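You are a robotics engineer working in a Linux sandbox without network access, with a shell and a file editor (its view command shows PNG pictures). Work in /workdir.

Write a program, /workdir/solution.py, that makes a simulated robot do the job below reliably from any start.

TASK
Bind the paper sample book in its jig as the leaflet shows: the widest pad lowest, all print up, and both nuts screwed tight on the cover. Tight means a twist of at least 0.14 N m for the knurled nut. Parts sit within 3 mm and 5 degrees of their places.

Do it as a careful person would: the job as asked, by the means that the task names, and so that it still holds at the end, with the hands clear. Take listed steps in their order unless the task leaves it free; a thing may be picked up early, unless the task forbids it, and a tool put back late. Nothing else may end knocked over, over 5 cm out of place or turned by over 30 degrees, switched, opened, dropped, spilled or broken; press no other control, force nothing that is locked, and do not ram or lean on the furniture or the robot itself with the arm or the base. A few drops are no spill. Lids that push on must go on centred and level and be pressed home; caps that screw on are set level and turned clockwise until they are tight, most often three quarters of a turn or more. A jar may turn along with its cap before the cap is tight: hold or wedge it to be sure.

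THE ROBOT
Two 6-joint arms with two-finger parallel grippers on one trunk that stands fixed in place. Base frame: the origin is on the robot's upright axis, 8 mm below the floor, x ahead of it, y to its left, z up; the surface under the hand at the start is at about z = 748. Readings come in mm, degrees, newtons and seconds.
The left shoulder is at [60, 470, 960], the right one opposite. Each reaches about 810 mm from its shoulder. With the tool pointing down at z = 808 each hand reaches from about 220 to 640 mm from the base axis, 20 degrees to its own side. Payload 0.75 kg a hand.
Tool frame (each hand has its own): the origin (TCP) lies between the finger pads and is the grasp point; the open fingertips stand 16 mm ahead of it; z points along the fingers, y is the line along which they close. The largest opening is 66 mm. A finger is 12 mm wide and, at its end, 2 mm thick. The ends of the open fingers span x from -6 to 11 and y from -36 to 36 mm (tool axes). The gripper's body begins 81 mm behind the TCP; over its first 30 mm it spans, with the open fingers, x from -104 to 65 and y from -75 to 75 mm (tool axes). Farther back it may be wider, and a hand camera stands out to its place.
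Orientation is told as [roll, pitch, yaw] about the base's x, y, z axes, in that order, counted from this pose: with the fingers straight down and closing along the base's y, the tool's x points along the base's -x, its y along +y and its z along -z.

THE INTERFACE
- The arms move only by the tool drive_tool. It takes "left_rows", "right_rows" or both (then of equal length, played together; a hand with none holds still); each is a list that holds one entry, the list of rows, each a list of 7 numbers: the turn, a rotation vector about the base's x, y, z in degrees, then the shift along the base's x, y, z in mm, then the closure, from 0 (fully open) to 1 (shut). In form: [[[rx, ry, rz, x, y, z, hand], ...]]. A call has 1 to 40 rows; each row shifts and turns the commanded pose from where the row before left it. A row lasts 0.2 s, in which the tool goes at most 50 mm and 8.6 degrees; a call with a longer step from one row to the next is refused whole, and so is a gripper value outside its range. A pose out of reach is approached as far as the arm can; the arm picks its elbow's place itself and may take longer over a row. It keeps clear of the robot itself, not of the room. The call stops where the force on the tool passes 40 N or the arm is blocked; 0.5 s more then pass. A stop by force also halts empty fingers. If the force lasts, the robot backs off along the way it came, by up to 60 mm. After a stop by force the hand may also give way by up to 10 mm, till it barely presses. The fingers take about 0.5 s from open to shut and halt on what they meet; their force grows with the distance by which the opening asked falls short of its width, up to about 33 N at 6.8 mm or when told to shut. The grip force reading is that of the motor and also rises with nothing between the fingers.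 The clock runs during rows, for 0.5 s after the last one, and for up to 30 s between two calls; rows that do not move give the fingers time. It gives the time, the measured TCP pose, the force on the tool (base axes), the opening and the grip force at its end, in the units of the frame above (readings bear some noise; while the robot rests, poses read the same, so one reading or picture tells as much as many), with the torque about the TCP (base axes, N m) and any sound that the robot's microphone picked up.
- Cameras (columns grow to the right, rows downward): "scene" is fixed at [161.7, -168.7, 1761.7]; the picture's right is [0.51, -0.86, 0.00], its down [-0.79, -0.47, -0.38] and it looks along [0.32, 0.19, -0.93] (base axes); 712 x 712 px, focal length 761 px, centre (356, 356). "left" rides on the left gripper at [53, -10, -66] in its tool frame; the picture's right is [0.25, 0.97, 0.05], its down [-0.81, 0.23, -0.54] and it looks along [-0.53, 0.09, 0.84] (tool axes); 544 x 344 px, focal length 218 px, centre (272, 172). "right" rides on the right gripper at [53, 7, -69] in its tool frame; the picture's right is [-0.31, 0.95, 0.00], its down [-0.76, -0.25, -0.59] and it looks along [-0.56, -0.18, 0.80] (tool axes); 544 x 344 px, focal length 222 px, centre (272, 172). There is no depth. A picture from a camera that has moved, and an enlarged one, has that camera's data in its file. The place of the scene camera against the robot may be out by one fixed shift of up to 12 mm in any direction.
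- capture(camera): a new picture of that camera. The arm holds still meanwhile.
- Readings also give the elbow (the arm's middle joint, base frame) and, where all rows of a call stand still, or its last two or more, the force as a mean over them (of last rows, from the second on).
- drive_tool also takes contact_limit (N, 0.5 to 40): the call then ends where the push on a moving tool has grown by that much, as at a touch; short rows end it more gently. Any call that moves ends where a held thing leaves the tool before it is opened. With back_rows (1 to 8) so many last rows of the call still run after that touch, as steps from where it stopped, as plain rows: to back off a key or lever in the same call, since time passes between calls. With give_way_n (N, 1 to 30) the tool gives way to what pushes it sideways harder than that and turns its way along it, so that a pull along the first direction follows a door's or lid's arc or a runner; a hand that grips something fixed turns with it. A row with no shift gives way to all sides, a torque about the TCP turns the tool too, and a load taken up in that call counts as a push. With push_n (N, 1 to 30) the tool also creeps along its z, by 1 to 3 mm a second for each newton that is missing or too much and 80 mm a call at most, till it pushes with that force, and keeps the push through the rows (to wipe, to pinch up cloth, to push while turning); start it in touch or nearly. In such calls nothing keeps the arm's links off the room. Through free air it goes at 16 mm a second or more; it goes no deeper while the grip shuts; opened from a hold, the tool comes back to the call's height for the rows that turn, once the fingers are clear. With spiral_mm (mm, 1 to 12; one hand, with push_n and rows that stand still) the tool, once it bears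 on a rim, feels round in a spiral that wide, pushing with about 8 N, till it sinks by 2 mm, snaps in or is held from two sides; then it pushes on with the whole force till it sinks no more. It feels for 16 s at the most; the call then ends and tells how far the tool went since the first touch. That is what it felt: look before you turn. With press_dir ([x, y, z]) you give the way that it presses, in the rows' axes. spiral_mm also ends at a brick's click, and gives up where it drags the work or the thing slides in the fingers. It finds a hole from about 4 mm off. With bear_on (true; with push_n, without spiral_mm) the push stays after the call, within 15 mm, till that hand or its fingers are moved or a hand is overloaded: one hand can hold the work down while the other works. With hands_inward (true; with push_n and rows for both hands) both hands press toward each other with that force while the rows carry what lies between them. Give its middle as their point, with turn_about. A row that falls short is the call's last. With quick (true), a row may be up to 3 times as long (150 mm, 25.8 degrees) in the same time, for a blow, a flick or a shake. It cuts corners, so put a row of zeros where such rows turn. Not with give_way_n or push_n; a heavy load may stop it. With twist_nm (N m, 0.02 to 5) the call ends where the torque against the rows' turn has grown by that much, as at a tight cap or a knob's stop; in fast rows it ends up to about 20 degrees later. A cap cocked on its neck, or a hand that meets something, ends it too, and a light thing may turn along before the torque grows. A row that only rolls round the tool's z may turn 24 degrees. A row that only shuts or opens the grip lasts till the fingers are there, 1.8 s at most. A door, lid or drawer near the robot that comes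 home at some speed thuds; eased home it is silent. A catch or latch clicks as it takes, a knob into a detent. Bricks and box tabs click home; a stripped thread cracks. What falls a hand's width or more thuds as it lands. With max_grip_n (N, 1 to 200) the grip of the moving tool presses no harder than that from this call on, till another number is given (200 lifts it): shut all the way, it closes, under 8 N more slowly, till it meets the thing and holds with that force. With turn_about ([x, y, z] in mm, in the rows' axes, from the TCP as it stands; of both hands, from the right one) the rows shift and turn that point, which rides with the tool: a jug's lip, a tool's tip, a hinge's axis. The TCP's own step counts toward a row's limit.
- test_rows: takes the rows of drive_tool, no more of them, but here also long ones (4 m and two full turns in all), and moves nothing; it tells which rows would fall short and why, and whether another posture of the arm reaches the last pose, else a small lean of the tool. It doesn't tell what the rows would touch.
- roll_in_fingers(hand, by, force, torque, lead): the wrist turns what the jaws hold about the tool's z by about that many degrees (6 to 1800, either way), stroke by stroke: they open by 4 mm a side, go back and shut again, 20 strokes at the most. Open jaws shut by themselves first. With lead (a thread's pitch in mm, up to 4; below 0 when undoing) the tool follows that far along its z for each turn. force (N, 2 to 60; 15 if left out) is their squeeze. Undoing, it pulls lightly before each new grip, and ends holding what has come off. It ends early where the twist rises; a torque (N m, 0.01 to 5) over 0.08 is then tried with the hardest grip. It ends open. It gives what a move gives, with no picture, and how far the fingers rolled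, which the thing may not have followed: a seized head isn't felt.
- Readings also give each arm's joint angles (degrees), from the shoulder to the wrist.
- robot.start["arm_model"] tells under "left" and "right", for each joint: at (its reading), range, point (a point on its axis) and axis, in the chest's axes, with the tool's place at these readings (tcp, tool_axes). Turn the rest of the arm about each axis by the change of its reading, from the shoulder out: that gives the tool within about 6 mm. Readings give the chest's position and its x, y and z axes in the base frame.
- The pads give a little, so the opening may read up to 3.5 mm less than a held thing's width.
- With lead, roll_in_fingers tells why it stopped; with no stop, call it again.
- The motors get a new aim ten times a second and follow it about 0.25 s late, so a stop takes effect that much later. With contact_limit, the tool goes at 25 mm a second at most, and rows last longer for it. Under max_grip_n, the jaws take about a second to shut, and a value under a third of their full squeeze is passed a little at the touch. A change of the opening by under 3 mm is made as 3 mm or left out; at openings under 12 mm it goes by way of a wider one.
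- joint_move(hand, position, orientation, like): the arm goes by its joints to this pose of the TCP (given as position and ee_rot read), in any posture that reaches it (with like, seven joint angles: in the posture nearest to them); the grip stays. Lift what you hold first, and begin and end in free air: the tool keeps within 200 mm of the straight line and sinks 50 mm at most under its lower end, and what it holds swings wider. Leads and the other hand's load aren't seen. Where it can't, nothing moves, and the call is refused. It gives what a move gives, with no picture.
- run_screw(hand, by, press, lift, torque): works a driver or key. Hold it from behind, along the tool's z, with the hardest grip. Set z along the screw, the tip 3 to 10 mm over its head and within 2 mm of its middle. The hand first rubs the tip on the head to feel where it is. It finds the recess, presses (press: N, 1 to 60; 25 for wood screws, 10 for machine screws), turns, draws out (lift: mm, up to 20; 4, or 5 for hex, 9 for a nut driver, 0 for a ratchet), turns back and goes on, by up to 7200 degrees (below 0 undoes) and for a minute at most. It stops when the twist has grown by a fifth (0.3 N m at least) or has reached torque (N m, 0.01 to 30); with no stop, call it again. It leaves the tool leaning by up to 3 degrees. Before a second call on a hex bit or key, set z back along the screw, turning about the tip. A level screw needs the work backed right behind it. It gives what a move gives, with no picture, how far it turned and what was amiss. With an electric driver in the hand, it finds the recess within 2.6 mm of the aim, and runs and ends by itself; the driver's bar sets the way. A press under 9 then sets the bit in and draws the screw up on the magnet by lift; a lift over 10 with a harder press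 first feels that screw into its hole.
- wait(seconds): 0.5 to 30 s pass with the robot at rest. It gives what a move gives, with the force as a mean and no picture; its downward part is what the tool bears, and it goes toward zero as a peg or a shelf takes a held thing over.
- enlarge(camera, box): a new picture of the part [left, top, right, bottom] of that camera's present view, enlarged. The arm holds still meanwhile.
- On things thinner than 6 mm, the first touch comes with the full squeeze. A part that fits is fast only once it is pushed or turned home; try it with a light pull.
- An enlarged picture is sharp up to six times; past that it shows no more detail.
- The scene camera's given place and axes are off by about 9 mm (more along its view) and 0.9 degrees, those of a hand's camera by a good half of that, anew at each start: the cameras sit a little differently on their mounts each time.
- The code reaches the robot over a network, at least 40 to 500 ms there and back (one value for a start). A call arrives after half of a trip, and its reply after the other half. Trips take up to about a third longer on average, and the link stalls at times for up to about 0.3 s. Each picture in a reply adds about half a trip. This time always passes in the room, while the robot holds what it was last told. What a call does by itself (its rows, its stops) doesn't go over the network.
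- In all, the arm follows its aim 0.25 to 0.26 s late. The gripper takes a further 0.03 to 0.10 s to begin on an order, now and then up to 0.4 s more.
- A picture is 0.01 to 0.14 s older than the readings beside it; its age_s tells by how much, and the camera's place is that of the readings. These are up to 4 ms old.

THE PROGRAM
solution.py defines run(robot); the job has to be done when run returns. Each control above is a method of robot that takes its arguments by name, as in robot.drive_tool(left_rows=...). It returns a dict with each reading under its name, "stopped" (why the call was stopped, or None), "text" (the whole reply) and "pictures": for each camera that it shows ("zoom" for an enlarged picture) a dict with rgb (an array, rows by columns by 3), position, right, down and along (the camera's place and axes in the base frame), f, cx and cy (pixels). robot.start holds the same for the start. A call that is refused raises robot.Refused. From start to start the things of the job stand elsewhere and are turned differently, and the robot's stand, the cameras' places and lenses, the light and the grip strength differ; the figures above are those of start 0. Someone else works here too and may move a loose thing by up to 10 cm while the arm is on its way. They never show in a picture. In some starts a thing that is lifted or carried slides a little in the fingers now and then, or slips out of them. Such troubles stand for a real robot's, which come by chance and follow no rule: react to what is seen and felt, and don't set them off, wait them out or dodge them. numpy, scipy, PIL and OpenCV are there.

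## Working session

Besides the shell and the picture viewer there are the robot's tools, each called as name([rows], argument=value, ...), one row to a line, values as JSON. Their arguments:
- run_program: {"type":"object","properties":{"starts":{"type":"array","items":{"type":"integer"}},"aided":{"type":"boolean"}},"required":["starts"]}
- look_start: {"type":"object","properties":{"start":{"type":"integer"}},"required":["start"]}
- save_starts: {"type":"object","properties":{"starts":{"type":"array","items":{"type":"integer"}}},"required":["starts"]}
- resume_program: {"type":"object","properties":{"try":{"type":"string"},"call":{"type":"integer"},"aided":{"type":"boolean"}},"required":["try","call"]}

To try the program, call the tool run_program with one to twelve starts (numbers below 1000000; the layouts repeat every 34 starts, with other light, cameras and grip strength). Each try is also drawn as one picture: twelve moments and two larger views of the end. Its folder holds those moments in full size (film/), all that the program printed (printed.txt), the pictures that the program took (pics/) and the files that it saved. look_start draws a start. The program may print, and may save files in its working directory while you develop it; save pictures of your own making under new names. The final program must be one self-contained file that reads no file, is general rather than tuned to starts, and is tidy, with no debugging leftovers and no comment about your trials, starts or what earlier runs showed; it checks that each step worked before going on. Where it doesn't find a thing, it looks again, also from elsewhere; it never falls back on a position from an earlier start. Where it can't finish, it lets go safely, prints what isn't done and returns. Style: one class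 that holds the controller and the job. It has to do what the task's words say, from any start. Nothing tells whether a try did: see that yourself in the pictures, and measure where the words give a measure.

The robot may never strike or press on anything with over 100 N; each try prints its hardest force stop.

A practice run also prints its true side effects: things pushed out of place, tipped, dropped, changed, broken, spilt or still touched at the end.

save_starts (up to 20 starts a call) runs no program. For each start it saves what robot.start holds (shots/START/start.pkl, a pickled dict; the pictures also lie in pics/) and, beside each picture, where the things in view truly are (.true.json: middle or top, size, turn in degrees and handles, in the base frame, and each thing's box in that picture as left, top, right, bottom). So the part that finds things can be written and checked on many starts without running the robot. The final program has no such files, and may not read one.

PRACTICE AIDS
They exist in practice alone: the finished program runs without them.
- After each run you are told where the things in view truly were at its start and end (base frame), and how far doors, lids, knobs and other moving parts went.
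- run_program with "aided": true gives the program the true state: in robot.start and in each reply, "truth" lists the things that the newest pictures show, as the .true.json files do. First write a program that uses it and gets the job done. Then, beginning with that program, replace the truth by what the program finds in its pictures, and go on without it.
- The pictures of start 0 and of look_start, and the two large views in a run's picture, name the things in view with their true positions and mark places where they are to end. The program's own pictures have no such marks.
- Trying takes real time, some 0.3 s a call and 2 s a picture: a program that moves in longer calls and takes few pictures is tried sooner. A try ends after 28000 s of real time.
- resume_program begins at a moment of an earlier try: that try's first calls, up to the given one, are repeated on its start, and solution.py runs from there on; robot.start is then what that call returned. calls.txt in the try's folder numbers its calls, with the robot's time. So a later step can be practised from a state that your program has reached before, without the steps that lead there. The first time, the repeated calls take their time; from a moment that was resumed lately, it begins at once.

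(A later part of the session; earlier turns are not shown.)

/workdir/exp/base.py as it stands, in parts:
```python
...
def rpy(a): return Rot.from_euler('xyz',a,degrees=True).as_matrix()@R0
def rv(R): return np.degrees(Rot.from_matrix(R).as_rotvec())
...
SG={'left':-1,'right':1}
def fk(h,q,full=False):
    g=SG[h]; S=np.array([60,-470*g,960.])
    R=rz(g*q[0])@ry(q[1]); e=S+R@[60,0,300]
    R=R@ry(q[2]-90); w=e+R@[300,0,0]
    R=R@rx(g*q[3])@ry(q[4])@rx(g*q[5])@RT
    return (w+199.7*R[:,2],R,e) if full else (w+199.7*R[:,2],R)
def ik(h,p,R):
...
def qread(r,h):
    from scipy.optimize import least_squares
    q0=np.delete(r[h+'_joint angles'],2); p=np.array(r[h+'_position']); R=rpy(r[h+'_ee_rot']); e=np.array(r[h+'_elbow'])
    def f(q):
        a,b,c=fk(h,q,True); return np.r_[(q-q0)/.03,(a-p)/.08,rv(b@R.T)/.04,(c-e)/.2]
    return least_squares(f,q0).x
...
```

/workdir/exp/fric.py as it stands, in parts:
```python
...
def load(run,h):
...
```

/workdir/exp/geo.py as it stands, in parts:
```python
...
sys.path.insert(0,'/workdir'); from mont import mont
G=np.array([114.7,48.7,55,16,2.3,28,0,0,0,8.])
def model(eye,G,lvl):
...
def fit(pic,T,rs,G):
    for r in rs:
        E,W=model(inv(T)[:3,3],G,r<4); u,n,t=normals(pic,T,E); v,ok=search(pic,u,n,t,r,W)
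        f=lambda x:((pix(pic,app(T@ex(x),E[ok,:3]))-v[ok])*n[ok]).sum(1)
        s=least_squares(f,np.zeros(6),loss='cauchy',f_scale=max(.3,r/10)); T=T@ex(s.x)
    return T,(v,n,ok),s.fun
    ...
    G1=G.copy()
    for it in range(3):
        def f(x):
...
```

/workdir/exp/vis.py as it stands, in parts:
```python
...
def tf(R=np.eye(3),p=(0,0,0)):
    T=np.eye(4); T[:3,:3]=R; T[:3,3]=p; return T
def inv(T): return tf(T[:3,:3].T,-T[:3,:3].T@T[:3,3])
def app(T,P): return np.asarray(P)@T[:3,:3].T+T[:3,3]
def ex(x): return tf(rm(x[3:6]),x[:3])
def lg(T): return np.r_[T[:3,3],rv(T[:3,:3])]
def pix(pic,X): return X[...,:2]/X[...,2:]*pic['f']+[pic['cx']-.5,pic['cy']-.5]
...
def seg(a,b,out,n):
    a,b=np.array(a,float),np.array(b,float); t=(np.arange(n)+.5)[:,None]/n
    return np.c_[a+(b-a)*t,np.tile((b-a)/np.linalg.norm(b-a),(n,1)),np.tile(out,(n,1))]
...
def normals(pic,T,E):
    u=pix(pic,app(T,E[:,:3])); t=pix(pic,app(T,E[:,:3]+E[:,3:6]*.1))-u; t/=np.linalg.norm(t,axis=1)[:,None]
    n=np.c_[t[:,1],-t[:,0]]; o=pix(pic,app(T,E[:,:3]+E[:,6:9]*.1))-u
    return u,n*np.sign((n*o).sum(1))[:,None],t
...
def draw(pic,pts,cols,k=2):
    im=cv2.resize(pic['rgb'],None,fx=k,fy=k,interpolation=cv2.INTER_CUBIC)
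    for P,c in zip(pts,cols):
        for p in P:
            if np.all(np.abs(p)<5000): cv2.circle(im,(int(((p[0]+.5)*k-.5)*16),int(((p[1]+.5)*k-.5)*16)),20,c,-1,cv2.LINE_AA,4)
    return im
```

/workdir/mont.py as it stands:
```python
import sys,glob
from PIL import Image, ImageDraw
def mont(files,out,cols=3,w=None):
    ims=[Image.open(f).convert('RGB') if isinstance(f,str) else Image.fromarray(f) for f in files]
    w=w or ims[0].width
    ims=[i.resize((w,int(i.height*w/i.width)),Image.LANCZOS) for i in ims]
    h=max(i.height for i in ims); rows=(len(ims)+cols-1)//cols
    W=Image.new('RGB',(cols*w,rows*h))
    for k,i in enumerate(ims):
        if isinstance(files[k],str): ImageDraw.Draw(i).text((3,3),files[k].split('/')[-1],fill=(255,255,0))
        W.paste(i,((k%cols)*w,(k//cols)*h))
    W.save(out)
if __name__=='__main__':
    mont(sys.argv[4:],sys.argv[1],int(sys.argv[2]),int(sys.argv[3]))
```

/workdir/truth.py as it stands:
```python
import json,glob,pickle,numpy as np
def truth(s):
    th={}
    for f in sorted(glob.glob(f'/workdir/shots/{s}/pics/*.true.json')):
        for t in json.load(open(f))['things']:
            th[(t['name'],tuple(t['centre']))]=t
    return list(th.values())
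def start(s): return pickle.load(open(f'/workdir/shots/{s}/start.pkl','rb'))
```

View /workdir/pics/a.png

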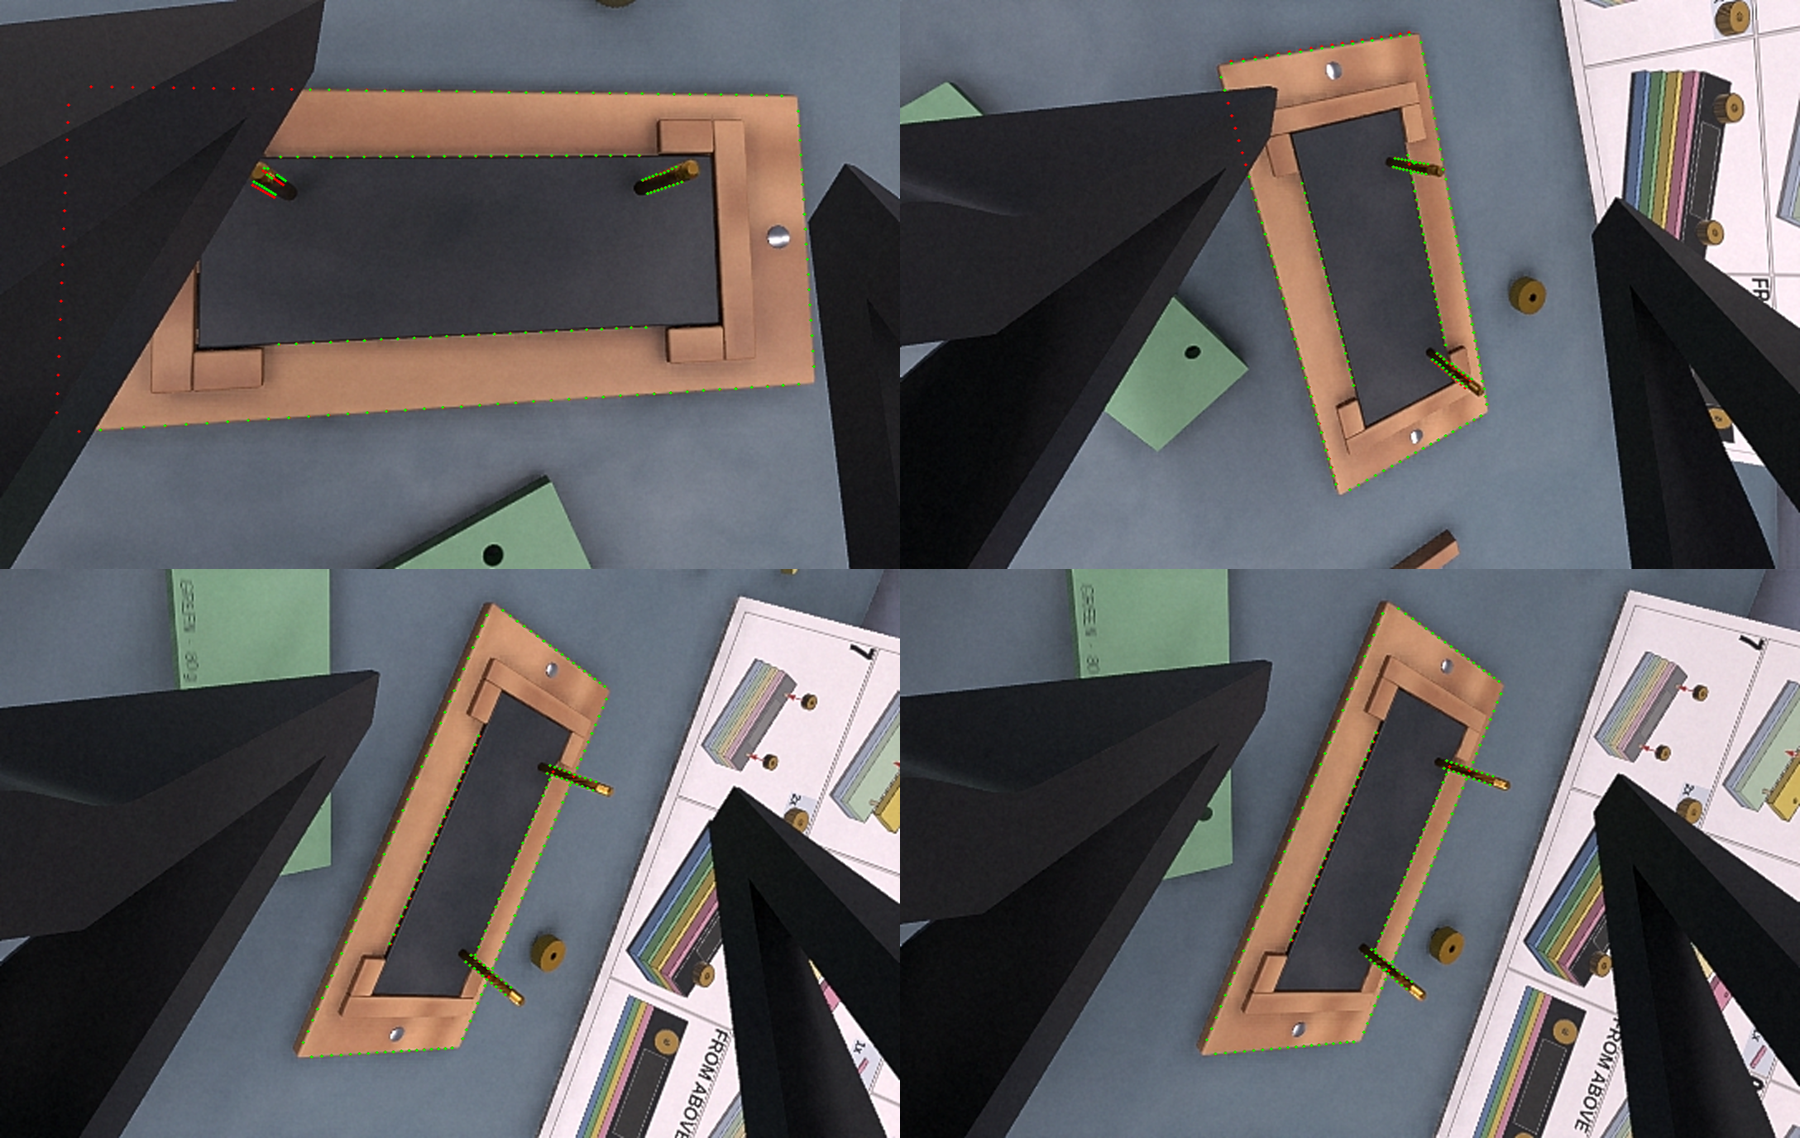

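```bash
cd /workdir/exp; cat >> vis.py <<'E'
def outline(eye,hx,hy,z0,z1,r,nx,ny,trimx=3,trimy=3):
    E=[]
    for ax,h,o,n,trim in((1,hy,hx,nx,trimx),(0,hx,hy,ny,trimy)):
        for sg in(-1,1):
            if not n: continue
            out=np.zeros(3); out[ax]=sg; t=np.zeros(3); t[1-ax]=1
            side=eye[ax]*sg>h
            c=out*(h-r)+[0,0,z0+r if side else z1-r]
            m=np.cross(t,eye-c); m/=np.linalg.norm(m); m*=np.sign(m@out)
            c=c+m*r
            top=out*(h-.3*r)+[0,0,z1-.3*r] if side else c
            S=seg(top-t*(o-trim),top+t*(o-trim),m,n); E.append(np.c_[S,np.tile(c-top,(n,1))])
    return np.vstack(E)
def search(pic,u,n,t,r,w,wid,w2):
    s=np.arange(-r-2,r+2.01,.5); im=pic['rgb'].astype(np.float32)
    def grad(u):
        prof=0
        for k in(-1,0,1):
            g=(u[:,None]+n[:,None]*s[:,None]+k*t[:,None]).astype(np.float32)
            prof=prof+cv2.remap(im,g[...,0],g[...,1],cv2.INTER_CUBIC,borderMode=cv2.BORDER_REPLICATE)/3
        return (prof[:,:-4]+prof[:,1:-3]-prof[:,3:-1]-prof[:,4:])/2
    sc=np.maximum((grad(u)*w2[:,None]).sum(2),0)*(wid>.01)[:,None]+np.maximum((grad(u+n*wid[:,None])*w[:,None]).sum(2),0); s=s[2:-2]
    i=np.argmax((sc*np.exp(-.5*(s/(r*1.2))**2))[:,1:-1],1)+1; a=np.arange(len(u))
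    l,c,rr=sc[a,i-1],sc[a,i],sc[a,i+1]
    off=s[i]+.5*np.clip((l-rr)/(2*np.minimum(l-2*c+rr,-1e-6)),-1,1)
    H,W=im.shape[:2]; v=u+n*off[:,None]
    ok=(c>8)&(v[:,0]>2)&(v[:,1]>2)&(v[:,0]<W-3)&(v[:,1]<H-3)
    return v,ok
E
python3 - <<'E'
s=open('geo.py').read()
s=s.replace("E+=[C];","E+=[np.c_[C,np.zeros((len(C),3))]];")
s=s.replace("v,ok=search(pic,u,n,t,r,W)","wid=((pix(pic,app(T,E[:,:3]+E[:,9:12]))-u)*n).sum(1); v,ok=search(pic,u,n,t,r,W,wid,(W[:,:1]>.7)*np.array([.6,.5,.4]))")
s=s.replace("range(3):","range(5):")
open('geo.py','w').write(s)
E
cat > cal.py <<'E'
from vis import *
from scipy.optimize import least_squares
J,s,P=pickle.load(open(sys.argv[1]+'/fits.pkl','rb'))
for p in P:
    h=p['cam']; T=p['J'].copy(); T[:3,3]*=s; p['C']=J@inv(T); p['q']=qread(p['read'],h); a,b=fk(h,p['q']); p['F']=tf(b,a); p['X']=inv(p['F'])@p['T']
for h in SG:
    Q=[p for p in P if p['cam']==h]
    if not Q: continue
    X=tf(Rot.from_matrix([p['X'][:3,:3] for p in Q]).mean().as_matrix(),np.mean([p['X'][:3,3] for p in Q],0))
    print(h,'X std',np.std([lg(inv(X)@p['X']) for p in Q],0))
    for p in Q:
        F=p['C']@inv(X); print(p['file'][-12:-9],p['q'].round(1),F[:3,3]-p['F'][:3,3],rv(F[:3,:3]@p['F'][:3,:3].T),rv(p['F'][:3,:3].T@F[:3,:3]))
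E
python3 geo.py ../runs/010_start30 2>&1 | tail -2;  python3 geo.py ../runs/010_start26 | tail -2; python3 cal.py ../runs/010_start26
```

```text
[114.7   49.53  54.65  17.06   2.24  27.69  -0.78   0.44  -0.     8.  ] 0.11370742375409235
[114.7   49.67  54.65  16.95   2.23  27.77  -0.8    0.37  -0.     8.  ] 0.10543727259849234
[114.7   49.59  54.83  16.96   2.19  27.87  -0.2    0.21   0.     8.  ] 0.100553956094771
[114.7   49.74  54.91  16.99   2.21  27.95  -0.15   0.2    0.     8.  ] 0.0831849053614345
left X std [0.28 0.25 0.37 0.1  0.07 0.13]
006 [34.7 30.9 77.9 56.5 55.7 91.3] [0.32 2.61 1.83] [ 0.99  0.09 -0.29] [-0.35 -0.97  0.03]
009 [  58.6   37.    75.7  -42.2   40.2 -113.8] [-5.73 -0.86  7.18] [ 0.02 -0.14 -0.72] [-0.44  0.13  0.57]
011 [ 60.9  51.2  42.3 -39.6  81.8 -87.6] [-5.96 -3.02  8.02] [-0.2  -0.27  0.06] [-0.2   0.16 -0.23]
013 [ 61.5  56.2  44.7 -40.6  79.  -75.6] [-6.06 -3.84  6.84] [-0.33 -0.46 -0.34] [-0.64  0.17 -0.05]
016 [  61.6   32.6   77.4  -46.3   44.  -111.4] [-5.85 -0.43  6.78] [-0.05  0.   -0.66] [-0.51  0.04  0.43]
019 [38.4 28.8 90.9 54.7 56.1 45. ] [0.53 3.17 3.47] [ 0.8  -0.33 -0.38] [-0.68 -0.58  0.31]
022 [  67.8   57.5   35.5  -48.4   76.5 -116.5] [-6.62 -1.42  7.99] [-0.28 -0.27 -0.17] [-0.24  0.33 -0.13]
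026 [ 51.   46.6  64.    7.2  40.2 158.2] [-2.87  0.98  6.02] [ 0.64 -0.06 -0.22] [ 0.13 -0.55  0.38]
030 [  58.7   40.1   78.9  -41.7   30.3 -132. ] [-5.31 -0.46  7.15] [ 0.06 -0.02 -0.7 ] [-0.41  0.08  0.56]
032 [ 63.1  40.1  68.2 -40.6  77.1 -42. ] [-5.46 -4.38  6.72] [-0.58 -0.65 -0.54] [-0.96 -0.32 -0.1 ]
035 [ 57.6  39.3  67.6 -32.8  75.  -52.1] [-4.54 -3.82  6.66] [-0.58 -0.51 -0.61] [-0.91 -0.37  0.12]
038 [ 41.6  49.1  49.7  37.   67.3 108.1] [0.95 1.98 4.12] [ 0.93 -0.26  0.04] [ 0.07 -0.97 -0.03]
041 [ 61.4  44.   78.5 -58.7  40.  -90.8] [-7.02 -2.3   7.31] [-0.09  0.12 -0.83] [-0.68 -0.08  0.5 ]
043 [ 72.   55.5  45.  -39.3 104.1  -5.1] [-4.69 -5.7   6.45] [-0.75 -0.81 -0.58] [-0.64 -0.99 -0.39]
047 [ 72.1  56.4  43.7 -38.9 104.7  -4.9] [-4.73 -5.64  5.95] [-0.67 -0.83 -0.68] [-0.73 -0.99 -0.29]
050 [ 71.8  56.4  43.8 -38.9 104.7  -4.7] [-4.8  -5.99  6.41] [-0.72 -0.86 -0.72] [-0.75 -1.06 -0.3 ]
053 [ 71.9  58.7  43.7 -38.9 104.8  -4.6] [-4.6  -6.03  6.53] [-0.72 -0.9  -0.73] [-0.8  -1.06 -0.35]
057 [ 72.   55.6  43.9 -38.9 104.7  -4.5] [-4.93 -5.82  6.06] [-0.65 -0.83 -0.62] [-0.7  -0.95 -0.31]
060 [ 72.   56.2  43.9 -38.9 105.1  -4.9] [-4.52 -5.85  6.73] [-0.73 -0.84 -0.63] [-0.69 -1.01 -0.37]
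064 [ 72.   56.2  43.1 -38.8 105.   -4.8] [-4.7  -5.71  6.36] [-0.71 -0.87 -0.64] [-0.72 -1.01 -0.35]
067 [ 72.   56.2  44.2 -38.5 104.5  -4.7] [-4.5  -5.73  6.64] [-0.73 -0.88 -0.67] [-0.74 -1.04 -0.34]
071 [ 72.   56.2  44.2 -39.3 104.5  -4.7] [-4.9  -5.74  6.15] [-0.72 -0.79 -0.66] [-0.66 -1.02 -0.31]
074 [ 72.   56.2  44.2 -38.8 104.8  -4.8] [-4.33 -6.39  6.28] [-0.91 -0.9  -0.81] [-0.75 -1.27 -0.36]
077 [ 72.   56.2  44.6 -38.9 103.9  -4.5] [-4.72 -5.41  6.61] [-0.66 -0.81 -0.61] [-0.68 -0.94 -0.32]
081 [ 72.   56.2  44.6 -38.9 104.2  -4.4] [-4.85 -5.77  6.25] [-0.65 -0.79 -0.75] [-0.73 -1.02 -0.21]
084 [ 72.   56.2  44.2 -38.9 104.6  -5. ] [-4.45 -5.64  6.48] [-0.79 -0.88 -0.63] [-0.71 -1.06 -0.42]
right X std [0.41 0.19 0.28 0.06 0.07 0.1 ]
088 [ 56.4  54.4  32.8 -32.7  96.8 -74.1] [-6.97  7.05  3.37] [ 0.57 -2.37  0.74] [2.3  0.98 0.46]
093 [ 63.8  28.1  88.  -58.2  55.  -69.6] [-13.01   5.74   1.86] [ 0.91 -0.98  2.11] [ 2.38  0.41 -0.64]
096 [ 44.3  44.   71.   30.9  40.6 126.7] [2.15 0.48 3.05] [-0.51 -2.06 -0.92] [-2.27 -0.07 -0.43]
098 [49.5 48.  53.9 19.4 74.8 74.6] [2.33 7.85 2.  ] [-0.03 -2.28 -0.86] [-1.27 -2.07  0.23]
100 [49.8 40.3 73.  -0.3 72.1  0. ] [-3.75  8.69  2.4 ] [ 0.58 -2.36  0.39] [ 1.46 -1.97 -0.24]
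103 [ 65.5  48.5  60.2 -52.1  71.4 -80.5] [-9.08  7.6   3.68] [ 0.69 -1.28  1.81] [ 2.04  1.03 -0.42]
106 [ 53.9  24.4  87.6  -0.3  25.4 166. ] [-2.71  3.03  6.63] [ 0.64 -1.88  0.15] [-1.12  1.39 -0.88]
110 [  56.5   31.5   75.8  -35.3   43.3 -122.3] [-7.36  4.92  5.29] [ 0.75 -1.33  1.34] [ 1.11  1.49 -0.84]
114 [ 51.1  31.6  80.4   3.5  29.9 166.4] [-2.26  2.35  6.22] [ 0.63 -1.97 -0.03] [-1.21  1.51 -0.73]
118 [  53.4   31.6   78.9  -23.8   34.6 -142.7] [-5.42  3.89  5.89] [ 0.66 -1.36  1.07] [ 0.57  1.49 -0.93]
122 [ 40.   37.9  78.   48.4  41.6 106.6] [ 1.9  -2.3   0.24] [-0.85 -1.79 -1.37] [-2.32 -0.59 -0.29]
124 [38.8 45.4 46.8 40.3 78.9 99.3] [ 4.53  3.63 -0.77] [-0.7  -1.65 -1.6 ] [-1.97 -1.33  0.42]
127 [  54.    42.    79.6  -38.2   33.9 -106.4] [-8.84  4.57  4.85] [ 0.95 -1.01  1.6 ] [ 1.62  0.99 -0.94]
130 [  54.2   41.8   79.9  -38.5   33.4 -106.8] [-8.78  4.17  4.82] [ 0.97 -0.94  1.49] [ 1.57  0.95 -0.84]
133 [  54.    41.8   80.1  -38.7   33.3 -106.6] [-9.23  4.31  4.73] [ 1.02 -0.92  1.52] [ 1.63  0.94 -0.82]
136 [  54.1   41.7   80.5  -38.7   33.2 -106.5] [-8.96  4.85  5.49] [ 1.12 -0.84  1.5 ] [ 1.7   0.87 -0.75]
139 [  54.    39.1   80.9  -39.    32.9 -106.2] [-8.85  4.58  4.2 ] [ 0.86 -0.84  1.51] [ 1.54  0.79 -0.87]
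143 [  54.    39.3   81.3  -38.7   33.  -106.7] [-8.73  4.6   4.78] [ 0.97 -0.93  1.47] [ 1.58  0.92 -0.81]
146 [  54.1   39.3   80.4  -39.1   33.1 -106.3] [-9.25  4.52  4.31] [ 0.86 -0.94  1.5 ] [ 1.52  0.88 -0.88]
149 [  54.1   39.5   80.4  -38.1   33.3 -106.7] [-8.64  4.61  4.63] [ 0.83 -1.    1.61] [ 1.55  0.91 -1.01]
152 [  54.1   39.6   80.4  -38.6   33.3 -106.8] [-8.9   4.51  4.58] [ 1.03 -0.87  1.47] [ 1.63  0.87 -0.75]
155 [  54.1   39.6   80.5  -38.6   33.7 -106.6] [-9.07  4.94  4.48] [ 1.04 -0.91  1.53] [ 1.67  0.9  -0.81]
158 [  54.1   39.6   80.4  -39.2   32.7 -106.2] [-9.29  4.4   4.53] [ 0.98 -0.97  1.52] [ 1.62  0.93 -0.84]
162 [  54.1   39.7   80.4  -38.3   33.4 -106.9] [-8.94  4.74  4.66] [ 0.93 -0.92  1.51] [ 1.58  0.88 -0.86]
165 [  54.2   39.8   80.3  -38.8   33.4 -107. ] [-9.06  4.08  4.58] [ 1.05 -0.92  1.47] [ 1.64  0.93 -0.75]
```

```bash
cd /workdir/exp; sed -i 's/G=np.array(\[114.7,48.7,55,16,2.3,28,0,0,0,8.\])/G=np.array([115,50,55,17,2.25,28,0,0,0,8.])/' geo.py; python3 geo.py ../runs/010_start30 2>&1 | tail -1;  python3 geo.py ../runs/010_start26 | tail -1; cat > cal.py <<'E'
from vis import *
from scipy.optimize import least_squares
def grav(h,q):
    def U(q):
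        p,R,e=fk(h,q,True); w=p-199.7*R[:,2]
        return 9.81e-3*(0.8*(960+.7*(e[2]-960))+0.75*(e[2]*.45+w[2]*.55)+0.9*(w+R@[-8,0,75])[2])
    return np.array([-(U(q+np.eye(6)[j]*.01)-U(q))/np.radians(.01) for j in range(6)])
for run in sys.argv[1:]:
  J,s,P=pickle.load(open(run+'/fits.pkl','rb'))
  for p in P:
    h=p['cam']; T=p['J'].copy(); T[:3,3]*=s; p['Js']=T; p['q']=qread(p['read'],h); a,b=fk(h,p['q']); p['F']=tf(b,a); p['X']=inv(p['F'])@p['T']
  for h in SG:
    Q=[p for p in P if p['cam']==h]
    if len(Q)<12: continue
    X=tf(Rot.from_matrix([p['X'][:3,:3] for p in Q]).mean().as_matrix(),np.mean([p['X'][:3,3] for p in Q],0))
    for p in Q:
        F=p['T']@inv(X); p['q2']=ik(h,F[:3,3],F[:3,:3]); p['tau']=grav(h,p['q'])
    for key in('q','q2'):
     for name,sig in (('off',np.r_[[2]*6,[1e-3]*6,[4]*3,[.4]*3,[1,1,1,.01,.01,.5],[1e-3]*6,.3]),('flex',np.r_[[2]*6,.01,.2,.3,2,2,2,[4]*3,[.4]*3,[1,1,1,.01,.01,.5],[1e-3]*6,.3]),('base',np.r_[[2]*6,.01,.2,.3,2,2,2,[4]*3,[.4]*3,[3,3,3,.5,.5,.5],[1e-3]*6,.3]),('gain',np.r_[[2]*6,.01,.2,.3,2,2,2,[4]*3,[.4]*3,[1,1,1,.01,.01,.5],[1]*6,.3])):
        def res(x):
            o=[]
            for p in Q:
                a,b=fk(h,p[key]+x[:6]+x[6:12]*p['tau']+x[24:30]*p[key]/100); T=p['Js'].copy(); T[:3,3]*=1+x[30]/100
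                o.append(lg(inv(J@ex(x[18:24]))@tf(b,a)@X@ex(x[12:18])@T))
            return np.array(o)
        r=least_squares(lambda x:np.r_[(res(x*sig)/[.3,.3,.3,.1,.1,.1]).ravel(),x],np.zeros(len(sig)),loss='soft_l1',f_scale=2); x=r.x*sig
        print(h,key,name,'rms',1.48*np.median(np.abs(res(x)),0),'cost %.0f'%r.cost)
        if key=='q2': print('     off',x[:6],'flex',x[6:12],'X',x[12:18],'J',x[18:24],x[24:] if name=='gain' else '')
E
python3 cal.py ../runs/010_start26 ../runs/010_start30
```

```text
[115.    50.02  55.05  17.09   2.25  28.01  -0.38   0.29  -0.01   8.  ] 0.10191910121221297
[115.    49.94  55.07  17.03   2.21  28.06  -0.1    0.18  -0.     8.  ] 0.08014448973494445
left q off rms [0.24 0.28 0.52 0.13 0.06 0.1 ] cost 97
left q flex rms [0.24 0.3  0.5  0.08 0.07 0.1 ] cost 90
left q base rms [0.2  0.32 0.38 0.09 0.07 0.1 ] cost 72
left q gain rms [0.17 0.28 0.48 0.09 0.07 0.1 ] cost 76
left q2 off rms [0.25 0.14 0.17 0.14 0.05 0.05] cost 57
     off [ 0.46  0.13 -0.19 -0.82 -0.07  0.67] flex [ 0. -0.  0.  0. -0.  0.] X [-0.65  3.05 -7.1  -0.38 -0.29 -0.21] J [-0.15 -0.26 -0.18  0.02  0.01  0.29] 
left q2 flex rms [0.18 0.14 0.15 0.08 0.04 0.04] cost 43
     off [ 0.47  0.32 -0.65 -0.87 -0.16  0.67] flex [-0.   -0.02  0.15  0.53  0.44 -0.16] X [-1.16  2.66 -5.27 -0.29 -0.18 -0.13] J [-0.08 -0.17 -2.16  0.01  0.    0.22] 
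left q2 base rms [0.1  0.13 0.19 0.04 0.03 0.03] cost 27
     off [ 0.53 -0.   -0.12 -1.04 -0.12  0.56] flex [-0.    0.   -0.05  0.21  0.32 -0.34] X [-1.24  2.57 -5.7  -0.35 -0.15 -0.11] J [ 1.18  1.15  0.37  0.38 -0.05  0.01] 
left q2 gain rms [0.18 0.16 0.16 0.07 0.04 0.02] cost 38
     off [ 0.68  0.18  0.16 -0.88 -0.26  0.72] flex [ 0.    0.02 -0.01  0.29  0.8   0.67] X [-1.19  3.07 -5.95 -0.27 -0.2  -0.15] J [-0.37 -0.44 -0.97  0.01  0.    0.28] [-0.38 -0.64 -0.32 -0.22  0.12  0.05 -0.43]
right q off rms [0.36 0.24 0.16 0.07 0.09 0.09] cost 71
right q flex rms [0.32 0.18 0.17 0.07 0.09 0.11] cost 67
right q base rms [0.25 0.19 0.14 0.06 0.09 0.09] cost 56
right q gain rms [0.3  0.23 0.16 0.07 0.09 0.08] cost 63
right q2 off rms [0.2  0.16 0.16 0.12 0.06 0.05] cost 41
     off [ 0.91  0.15  0.2  -1.54 -2.15  0.64] flex [ 0.  0. -0. -0. -0. -0.] X [ 4.41  1.85 -4.77 -0.11  0.1   0.08] J [-1.68  1.82 -1.24 -0.    0.    0.79] 
right q2 flex rms [0.16 0.18 0.18 0.1  0.05 0.05] cost 37
     off [ 0.89  0.03  0.38 -1.52 -2.08  0.58] flex [-0.    0.01 -0.07 -0.31 -0.23 -0.62] X [ 4.28  2.12 -5.95 -0.2   0.09  0.06] J [-1.67  1.83  0.03 -0.    0.    0.84] 
right q2 base rms [0.17 0.2  0.15 0.08 0.06 0.04] cost 31
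     off [ 0.71  0.31  0.18 -1.45 -2.1   0.7 ] flex [-0.    0.01 -0.05 -0.31 -0.25 -0.94] X [ 4.29  2.06 -5.76 -0.2   0.12  0.09] J [-0.77  3.17 -1.51 -0.15  0.02  0.52] 
right q2 gain rms [0.18 0.19 0.17 0.07 0.04 0.03] cost 34
     off [ 0.81  0.48  0.84 -1.53 -1.9   0.58] flex [-0.   -0.06 -0.07 -0.56 -0.46  0.59] X [ 4.34  2.05 -5.42 -0.19  0.09  0.06] J [-1.34  1.53  0.48 -0.    0.    0.84] [ 0.17  0.22 -0.4  -0.16 -0.3  -0.03  0.13]
left q off rms [0.19 0.32 0.99 0.11 0.05 0.1 ] cost 168
left q flex rms [0.17 0.26 0.7  0.1  0.08 0.06] cost 139
left q base rms [0.19 0.33 0.61 0.09 0.07 0.07] cost 122
left q gain rms [0.2  0.28 0.57 0.09 0.07 0.08] cost 124
left q2 off rms [0.14 0.26 1.   0.12 0.06 0.12] cost 156
     off [ 0.51  0.12 -0.4  -0.93 -0.64  2.34] flex [ 0.  0. -0.  0. -0. -0.] X [-3.19  1.56  1.21 -0.18 -0.66 -0.66] J [1.51 1.43 1.63 0.   0.01 0.73] 
left q2 flex rms [0.14 0.21 0.66 0.1  0.08 0.07] cost 126
     off [ 0.49 -0.76  3.11 -0.86 -0.72  2.24] flex [ 0.    0.08 -0.85  0.1   0.62 -4.49] X [-3.06  1.48  0.59 -0.19 -0.61 -0.62] J [1.45 1.42 1.39 0.   0.01 0.61] 
left q2 base rms [0.16 0.22 0.55 0.07 0.07 0.07] cost 111
     off [ 0.55 -0.83  2.59 -1.04 -0.62  1.85] flex [-0.    0.08 -0.73 -0.05  0.41 -3.94] X [-3.06  1.85 -0.39 -0.25 -0.47 -0.47] J [1.33 1.27 2.99 0.24 0.29 0.1 ] 
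left q2 gain rms [0.15 0.23 0.51 0.08 0.08 0.08] cost 115
     off [ 0.5   1.25  2.4  -0.85 -0.46  2.22] flex [ 0.   -0.22 -0.5  -0.04  0.16 -4.9 ] X [-3.01  1.52  0.67 -0.16 -0.61 -0.61] J [0.95 0.84 2.6  0.   0.01 0.61] [-0.04  1.21 -0.62 -0.17 -0.45  0.    0.01]
```

```bash
cd /workdir
cd exp; cat > fing.py <<'E'
from vis import *
from scipy.optimize import least_squares
sys.path.insert(0,'/workdir'); from mont import mont; from truth import *
def model(G):
    a,ka,b,kb,t,ky,y0,ki=G; E=[]
    for sg in(-1,1):
        E.append(seg([a-ka*2,sg*(y0+ki*2),14],[a-ka*45,sg*(y0+ki*45),-29],[-1,0,.3],20))
        E.append(seg([a+1.5,sg*y0,16],[b-1.5,sg*y0,16],[0,0,1],8))
        E.append(seg([b+kb*2,sg*(y0+t+ky*2),14],[b+kb*35,sg*(y0+t+ky*35),-19],[1,0,.5],14))
    return np.vstack(E)
def fit(p,T,G,rs):
    for r in rs:
        E=model(G); u,n,t=normals(p,T,E); W=np.tile([-.6,-.6,-.6],(len(E),1)); v,ok=search(p,u,n,t,r,W,np.zeros(len(E)),W)
        f=lambda x:np.r_[((pix(p,app(ex(x)@p['T0'],E[ok,:3]))-v[ok])*n[ok]).sum(1)/max(.3,r/8),x/[4,4,4,.35,.35,.35]*.5]
        s=least_squares(f,lg(T@inv(p['T0'])),loss='cauchy'); T=ex(s.x)@p['T0']
    return T,(v,n,ok),s.fun
P=[]
for s in list(range(34))+[34,35,40,41,42,56,64,65,68,76]:
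    d=start(s)
    for h in SG:
        p=d['pictures'][h]; p['T0']=inv(tf(Rot.from_matrix(np.c_[p['right'],p['down'],p['along']]).as_matrix(),p['position']))@tf(rpy(d[h+'_ee_rot']),d[h+'_position']); p['id']=(s,h); P.append(p)
G=np.array([-2,.42,10,.17,1.5,.4,33,0])
for p in P: p['T'],p['obs'],p['res']=fit(p,p['T0'],G,(25,16,10,6,4))
for it in range(5):
    def f(x):
        g=G+x[:8]; E=model(g); out=[(g-[-2,.42,10,.17,1.5,.4,33,0])/[5,.2,5,.2,1,.2,.01,.05]]
        for k,p in enumerate(P):
            y=x[8+6*k:14+6*k]; v,n,ok=p['obs']; r=(((pix(p,app(ex(y)@p['T0'],E[:,:3]))-v)*n).sum(1))*ok/.5
            out+=[np.sign(r)*np.sqrt(np.log1p(r*r)),y/[3,3,3,.35,.35,.35]]
        return np.concatenate(out)
    m=len(model(G))+6; S=np.zeros((8+m*len(P),8+6*len(P))); S[:,:8]=1
    for k in range(len(P)): S[8+m*k:8+m*k+m,8+6*k:14+6*k]=1
    x=np.r_[np.zeros(8),np.concatenate([lg(p['T']@inv(p['T0'])) for p in P])]
    r=least_squares(f,x,jac_sparsity=S,x_scale='jac',max_nfev=60,tr_options={'atol':1e-10,'btol':1e-10}); G=G+r.x[:8]
    for k,p in enumerate(P): p['T'],p['obs'],p['res']=fit(p,p['T0'],G,(25,16,10,6,4,2))
    D=np.array([lg(inv(p['T']@inv(p['T0']))) for p in P]); print(G.round(3).tolist(),D.mean(0),D.std(0),np.median([np.median(np.abs(p['res'])) for p in P])*.3)
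print([(p['id'],lg(inv(p['T']@inv(p['T0'])))) for p in P if p['id'][0] in(26,30)])
print(sorted([(int((np.abs(p['res'][:-6])<2).sum()),p['id']) for p in P])[:6])
mont([draw(p,[pix(p,app(p['T'],model(G)[:,:3])),p['obs'][0][p['obs'][2]]],[(255,0,0),(0,255,0)]) for p in P[2:4]],'/workdir/pics/a.png',2,900)
E
python3 fing.py
```

```text
[-1.933, 0.093, 7.882, 0.2, 2.516, 0.429, 32.995, -0.062] [ 0.06 -0.   -0.01  0.    0.   -0.  ] [0.52 0.03 0.1  0.04 0.02 0.03] 1.4829468390131384
[-1.615, 0.164, 6.919, 0.207, 5.342, 0.418, 33.0, -0.029] [ 0.05 -0.01 -0.01  0.    0.01 -0.  ] [0.45 0.07 0.11 0.03 0.05 0.02] 1.5705573323278341
[-1.933, 0.284, 6.044, 0.209, 7.787, 0.411, 32.999, 0.048] [ 0.07 -0.01  0.01  0.01 -0.01  0.  ] [0.68 0.07 0.07 0.06 0.06 0.02] 1.5426385672146654
[-1.945, 0.335, 6.08, 0.207, 7.991, 0.416, 32.999, 0.082] [ 0.07 -0.01  0.    0.01 -0.01  0.  ] [0.69 0.07 0.   0.06 0.07 0.01] 1.5913725238528256
[-1.626, 0.354, 6.307, 0.204, 7.85, 0.423, 33.0, 0.095] [ 0.07 -0.01 -0.01  0.01 -0.    0.  ] [0.65 0.08 0.08 0.05 0.04 0.01] 1.6974829341004378
[((26, 'left'), array([-0.,  0.,  0., -0., -0.,  0.])), ((26, 'right'), array([ 0., -0.,  0.,  0.,  0., -0.])), ((30, 'left'), array([ 0.,  0.,  0., -0.,  0., -0.])), ((30, 'right'), array([-0., -0.,  0.,  0., -0.,  0.]))]
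[(0, (0, 'right')), (0, (1, 'right')), (0, (4, 'right')), (0, (12, 'right')), (0, (19, 'left')), (0, (19, 'right'))]
```

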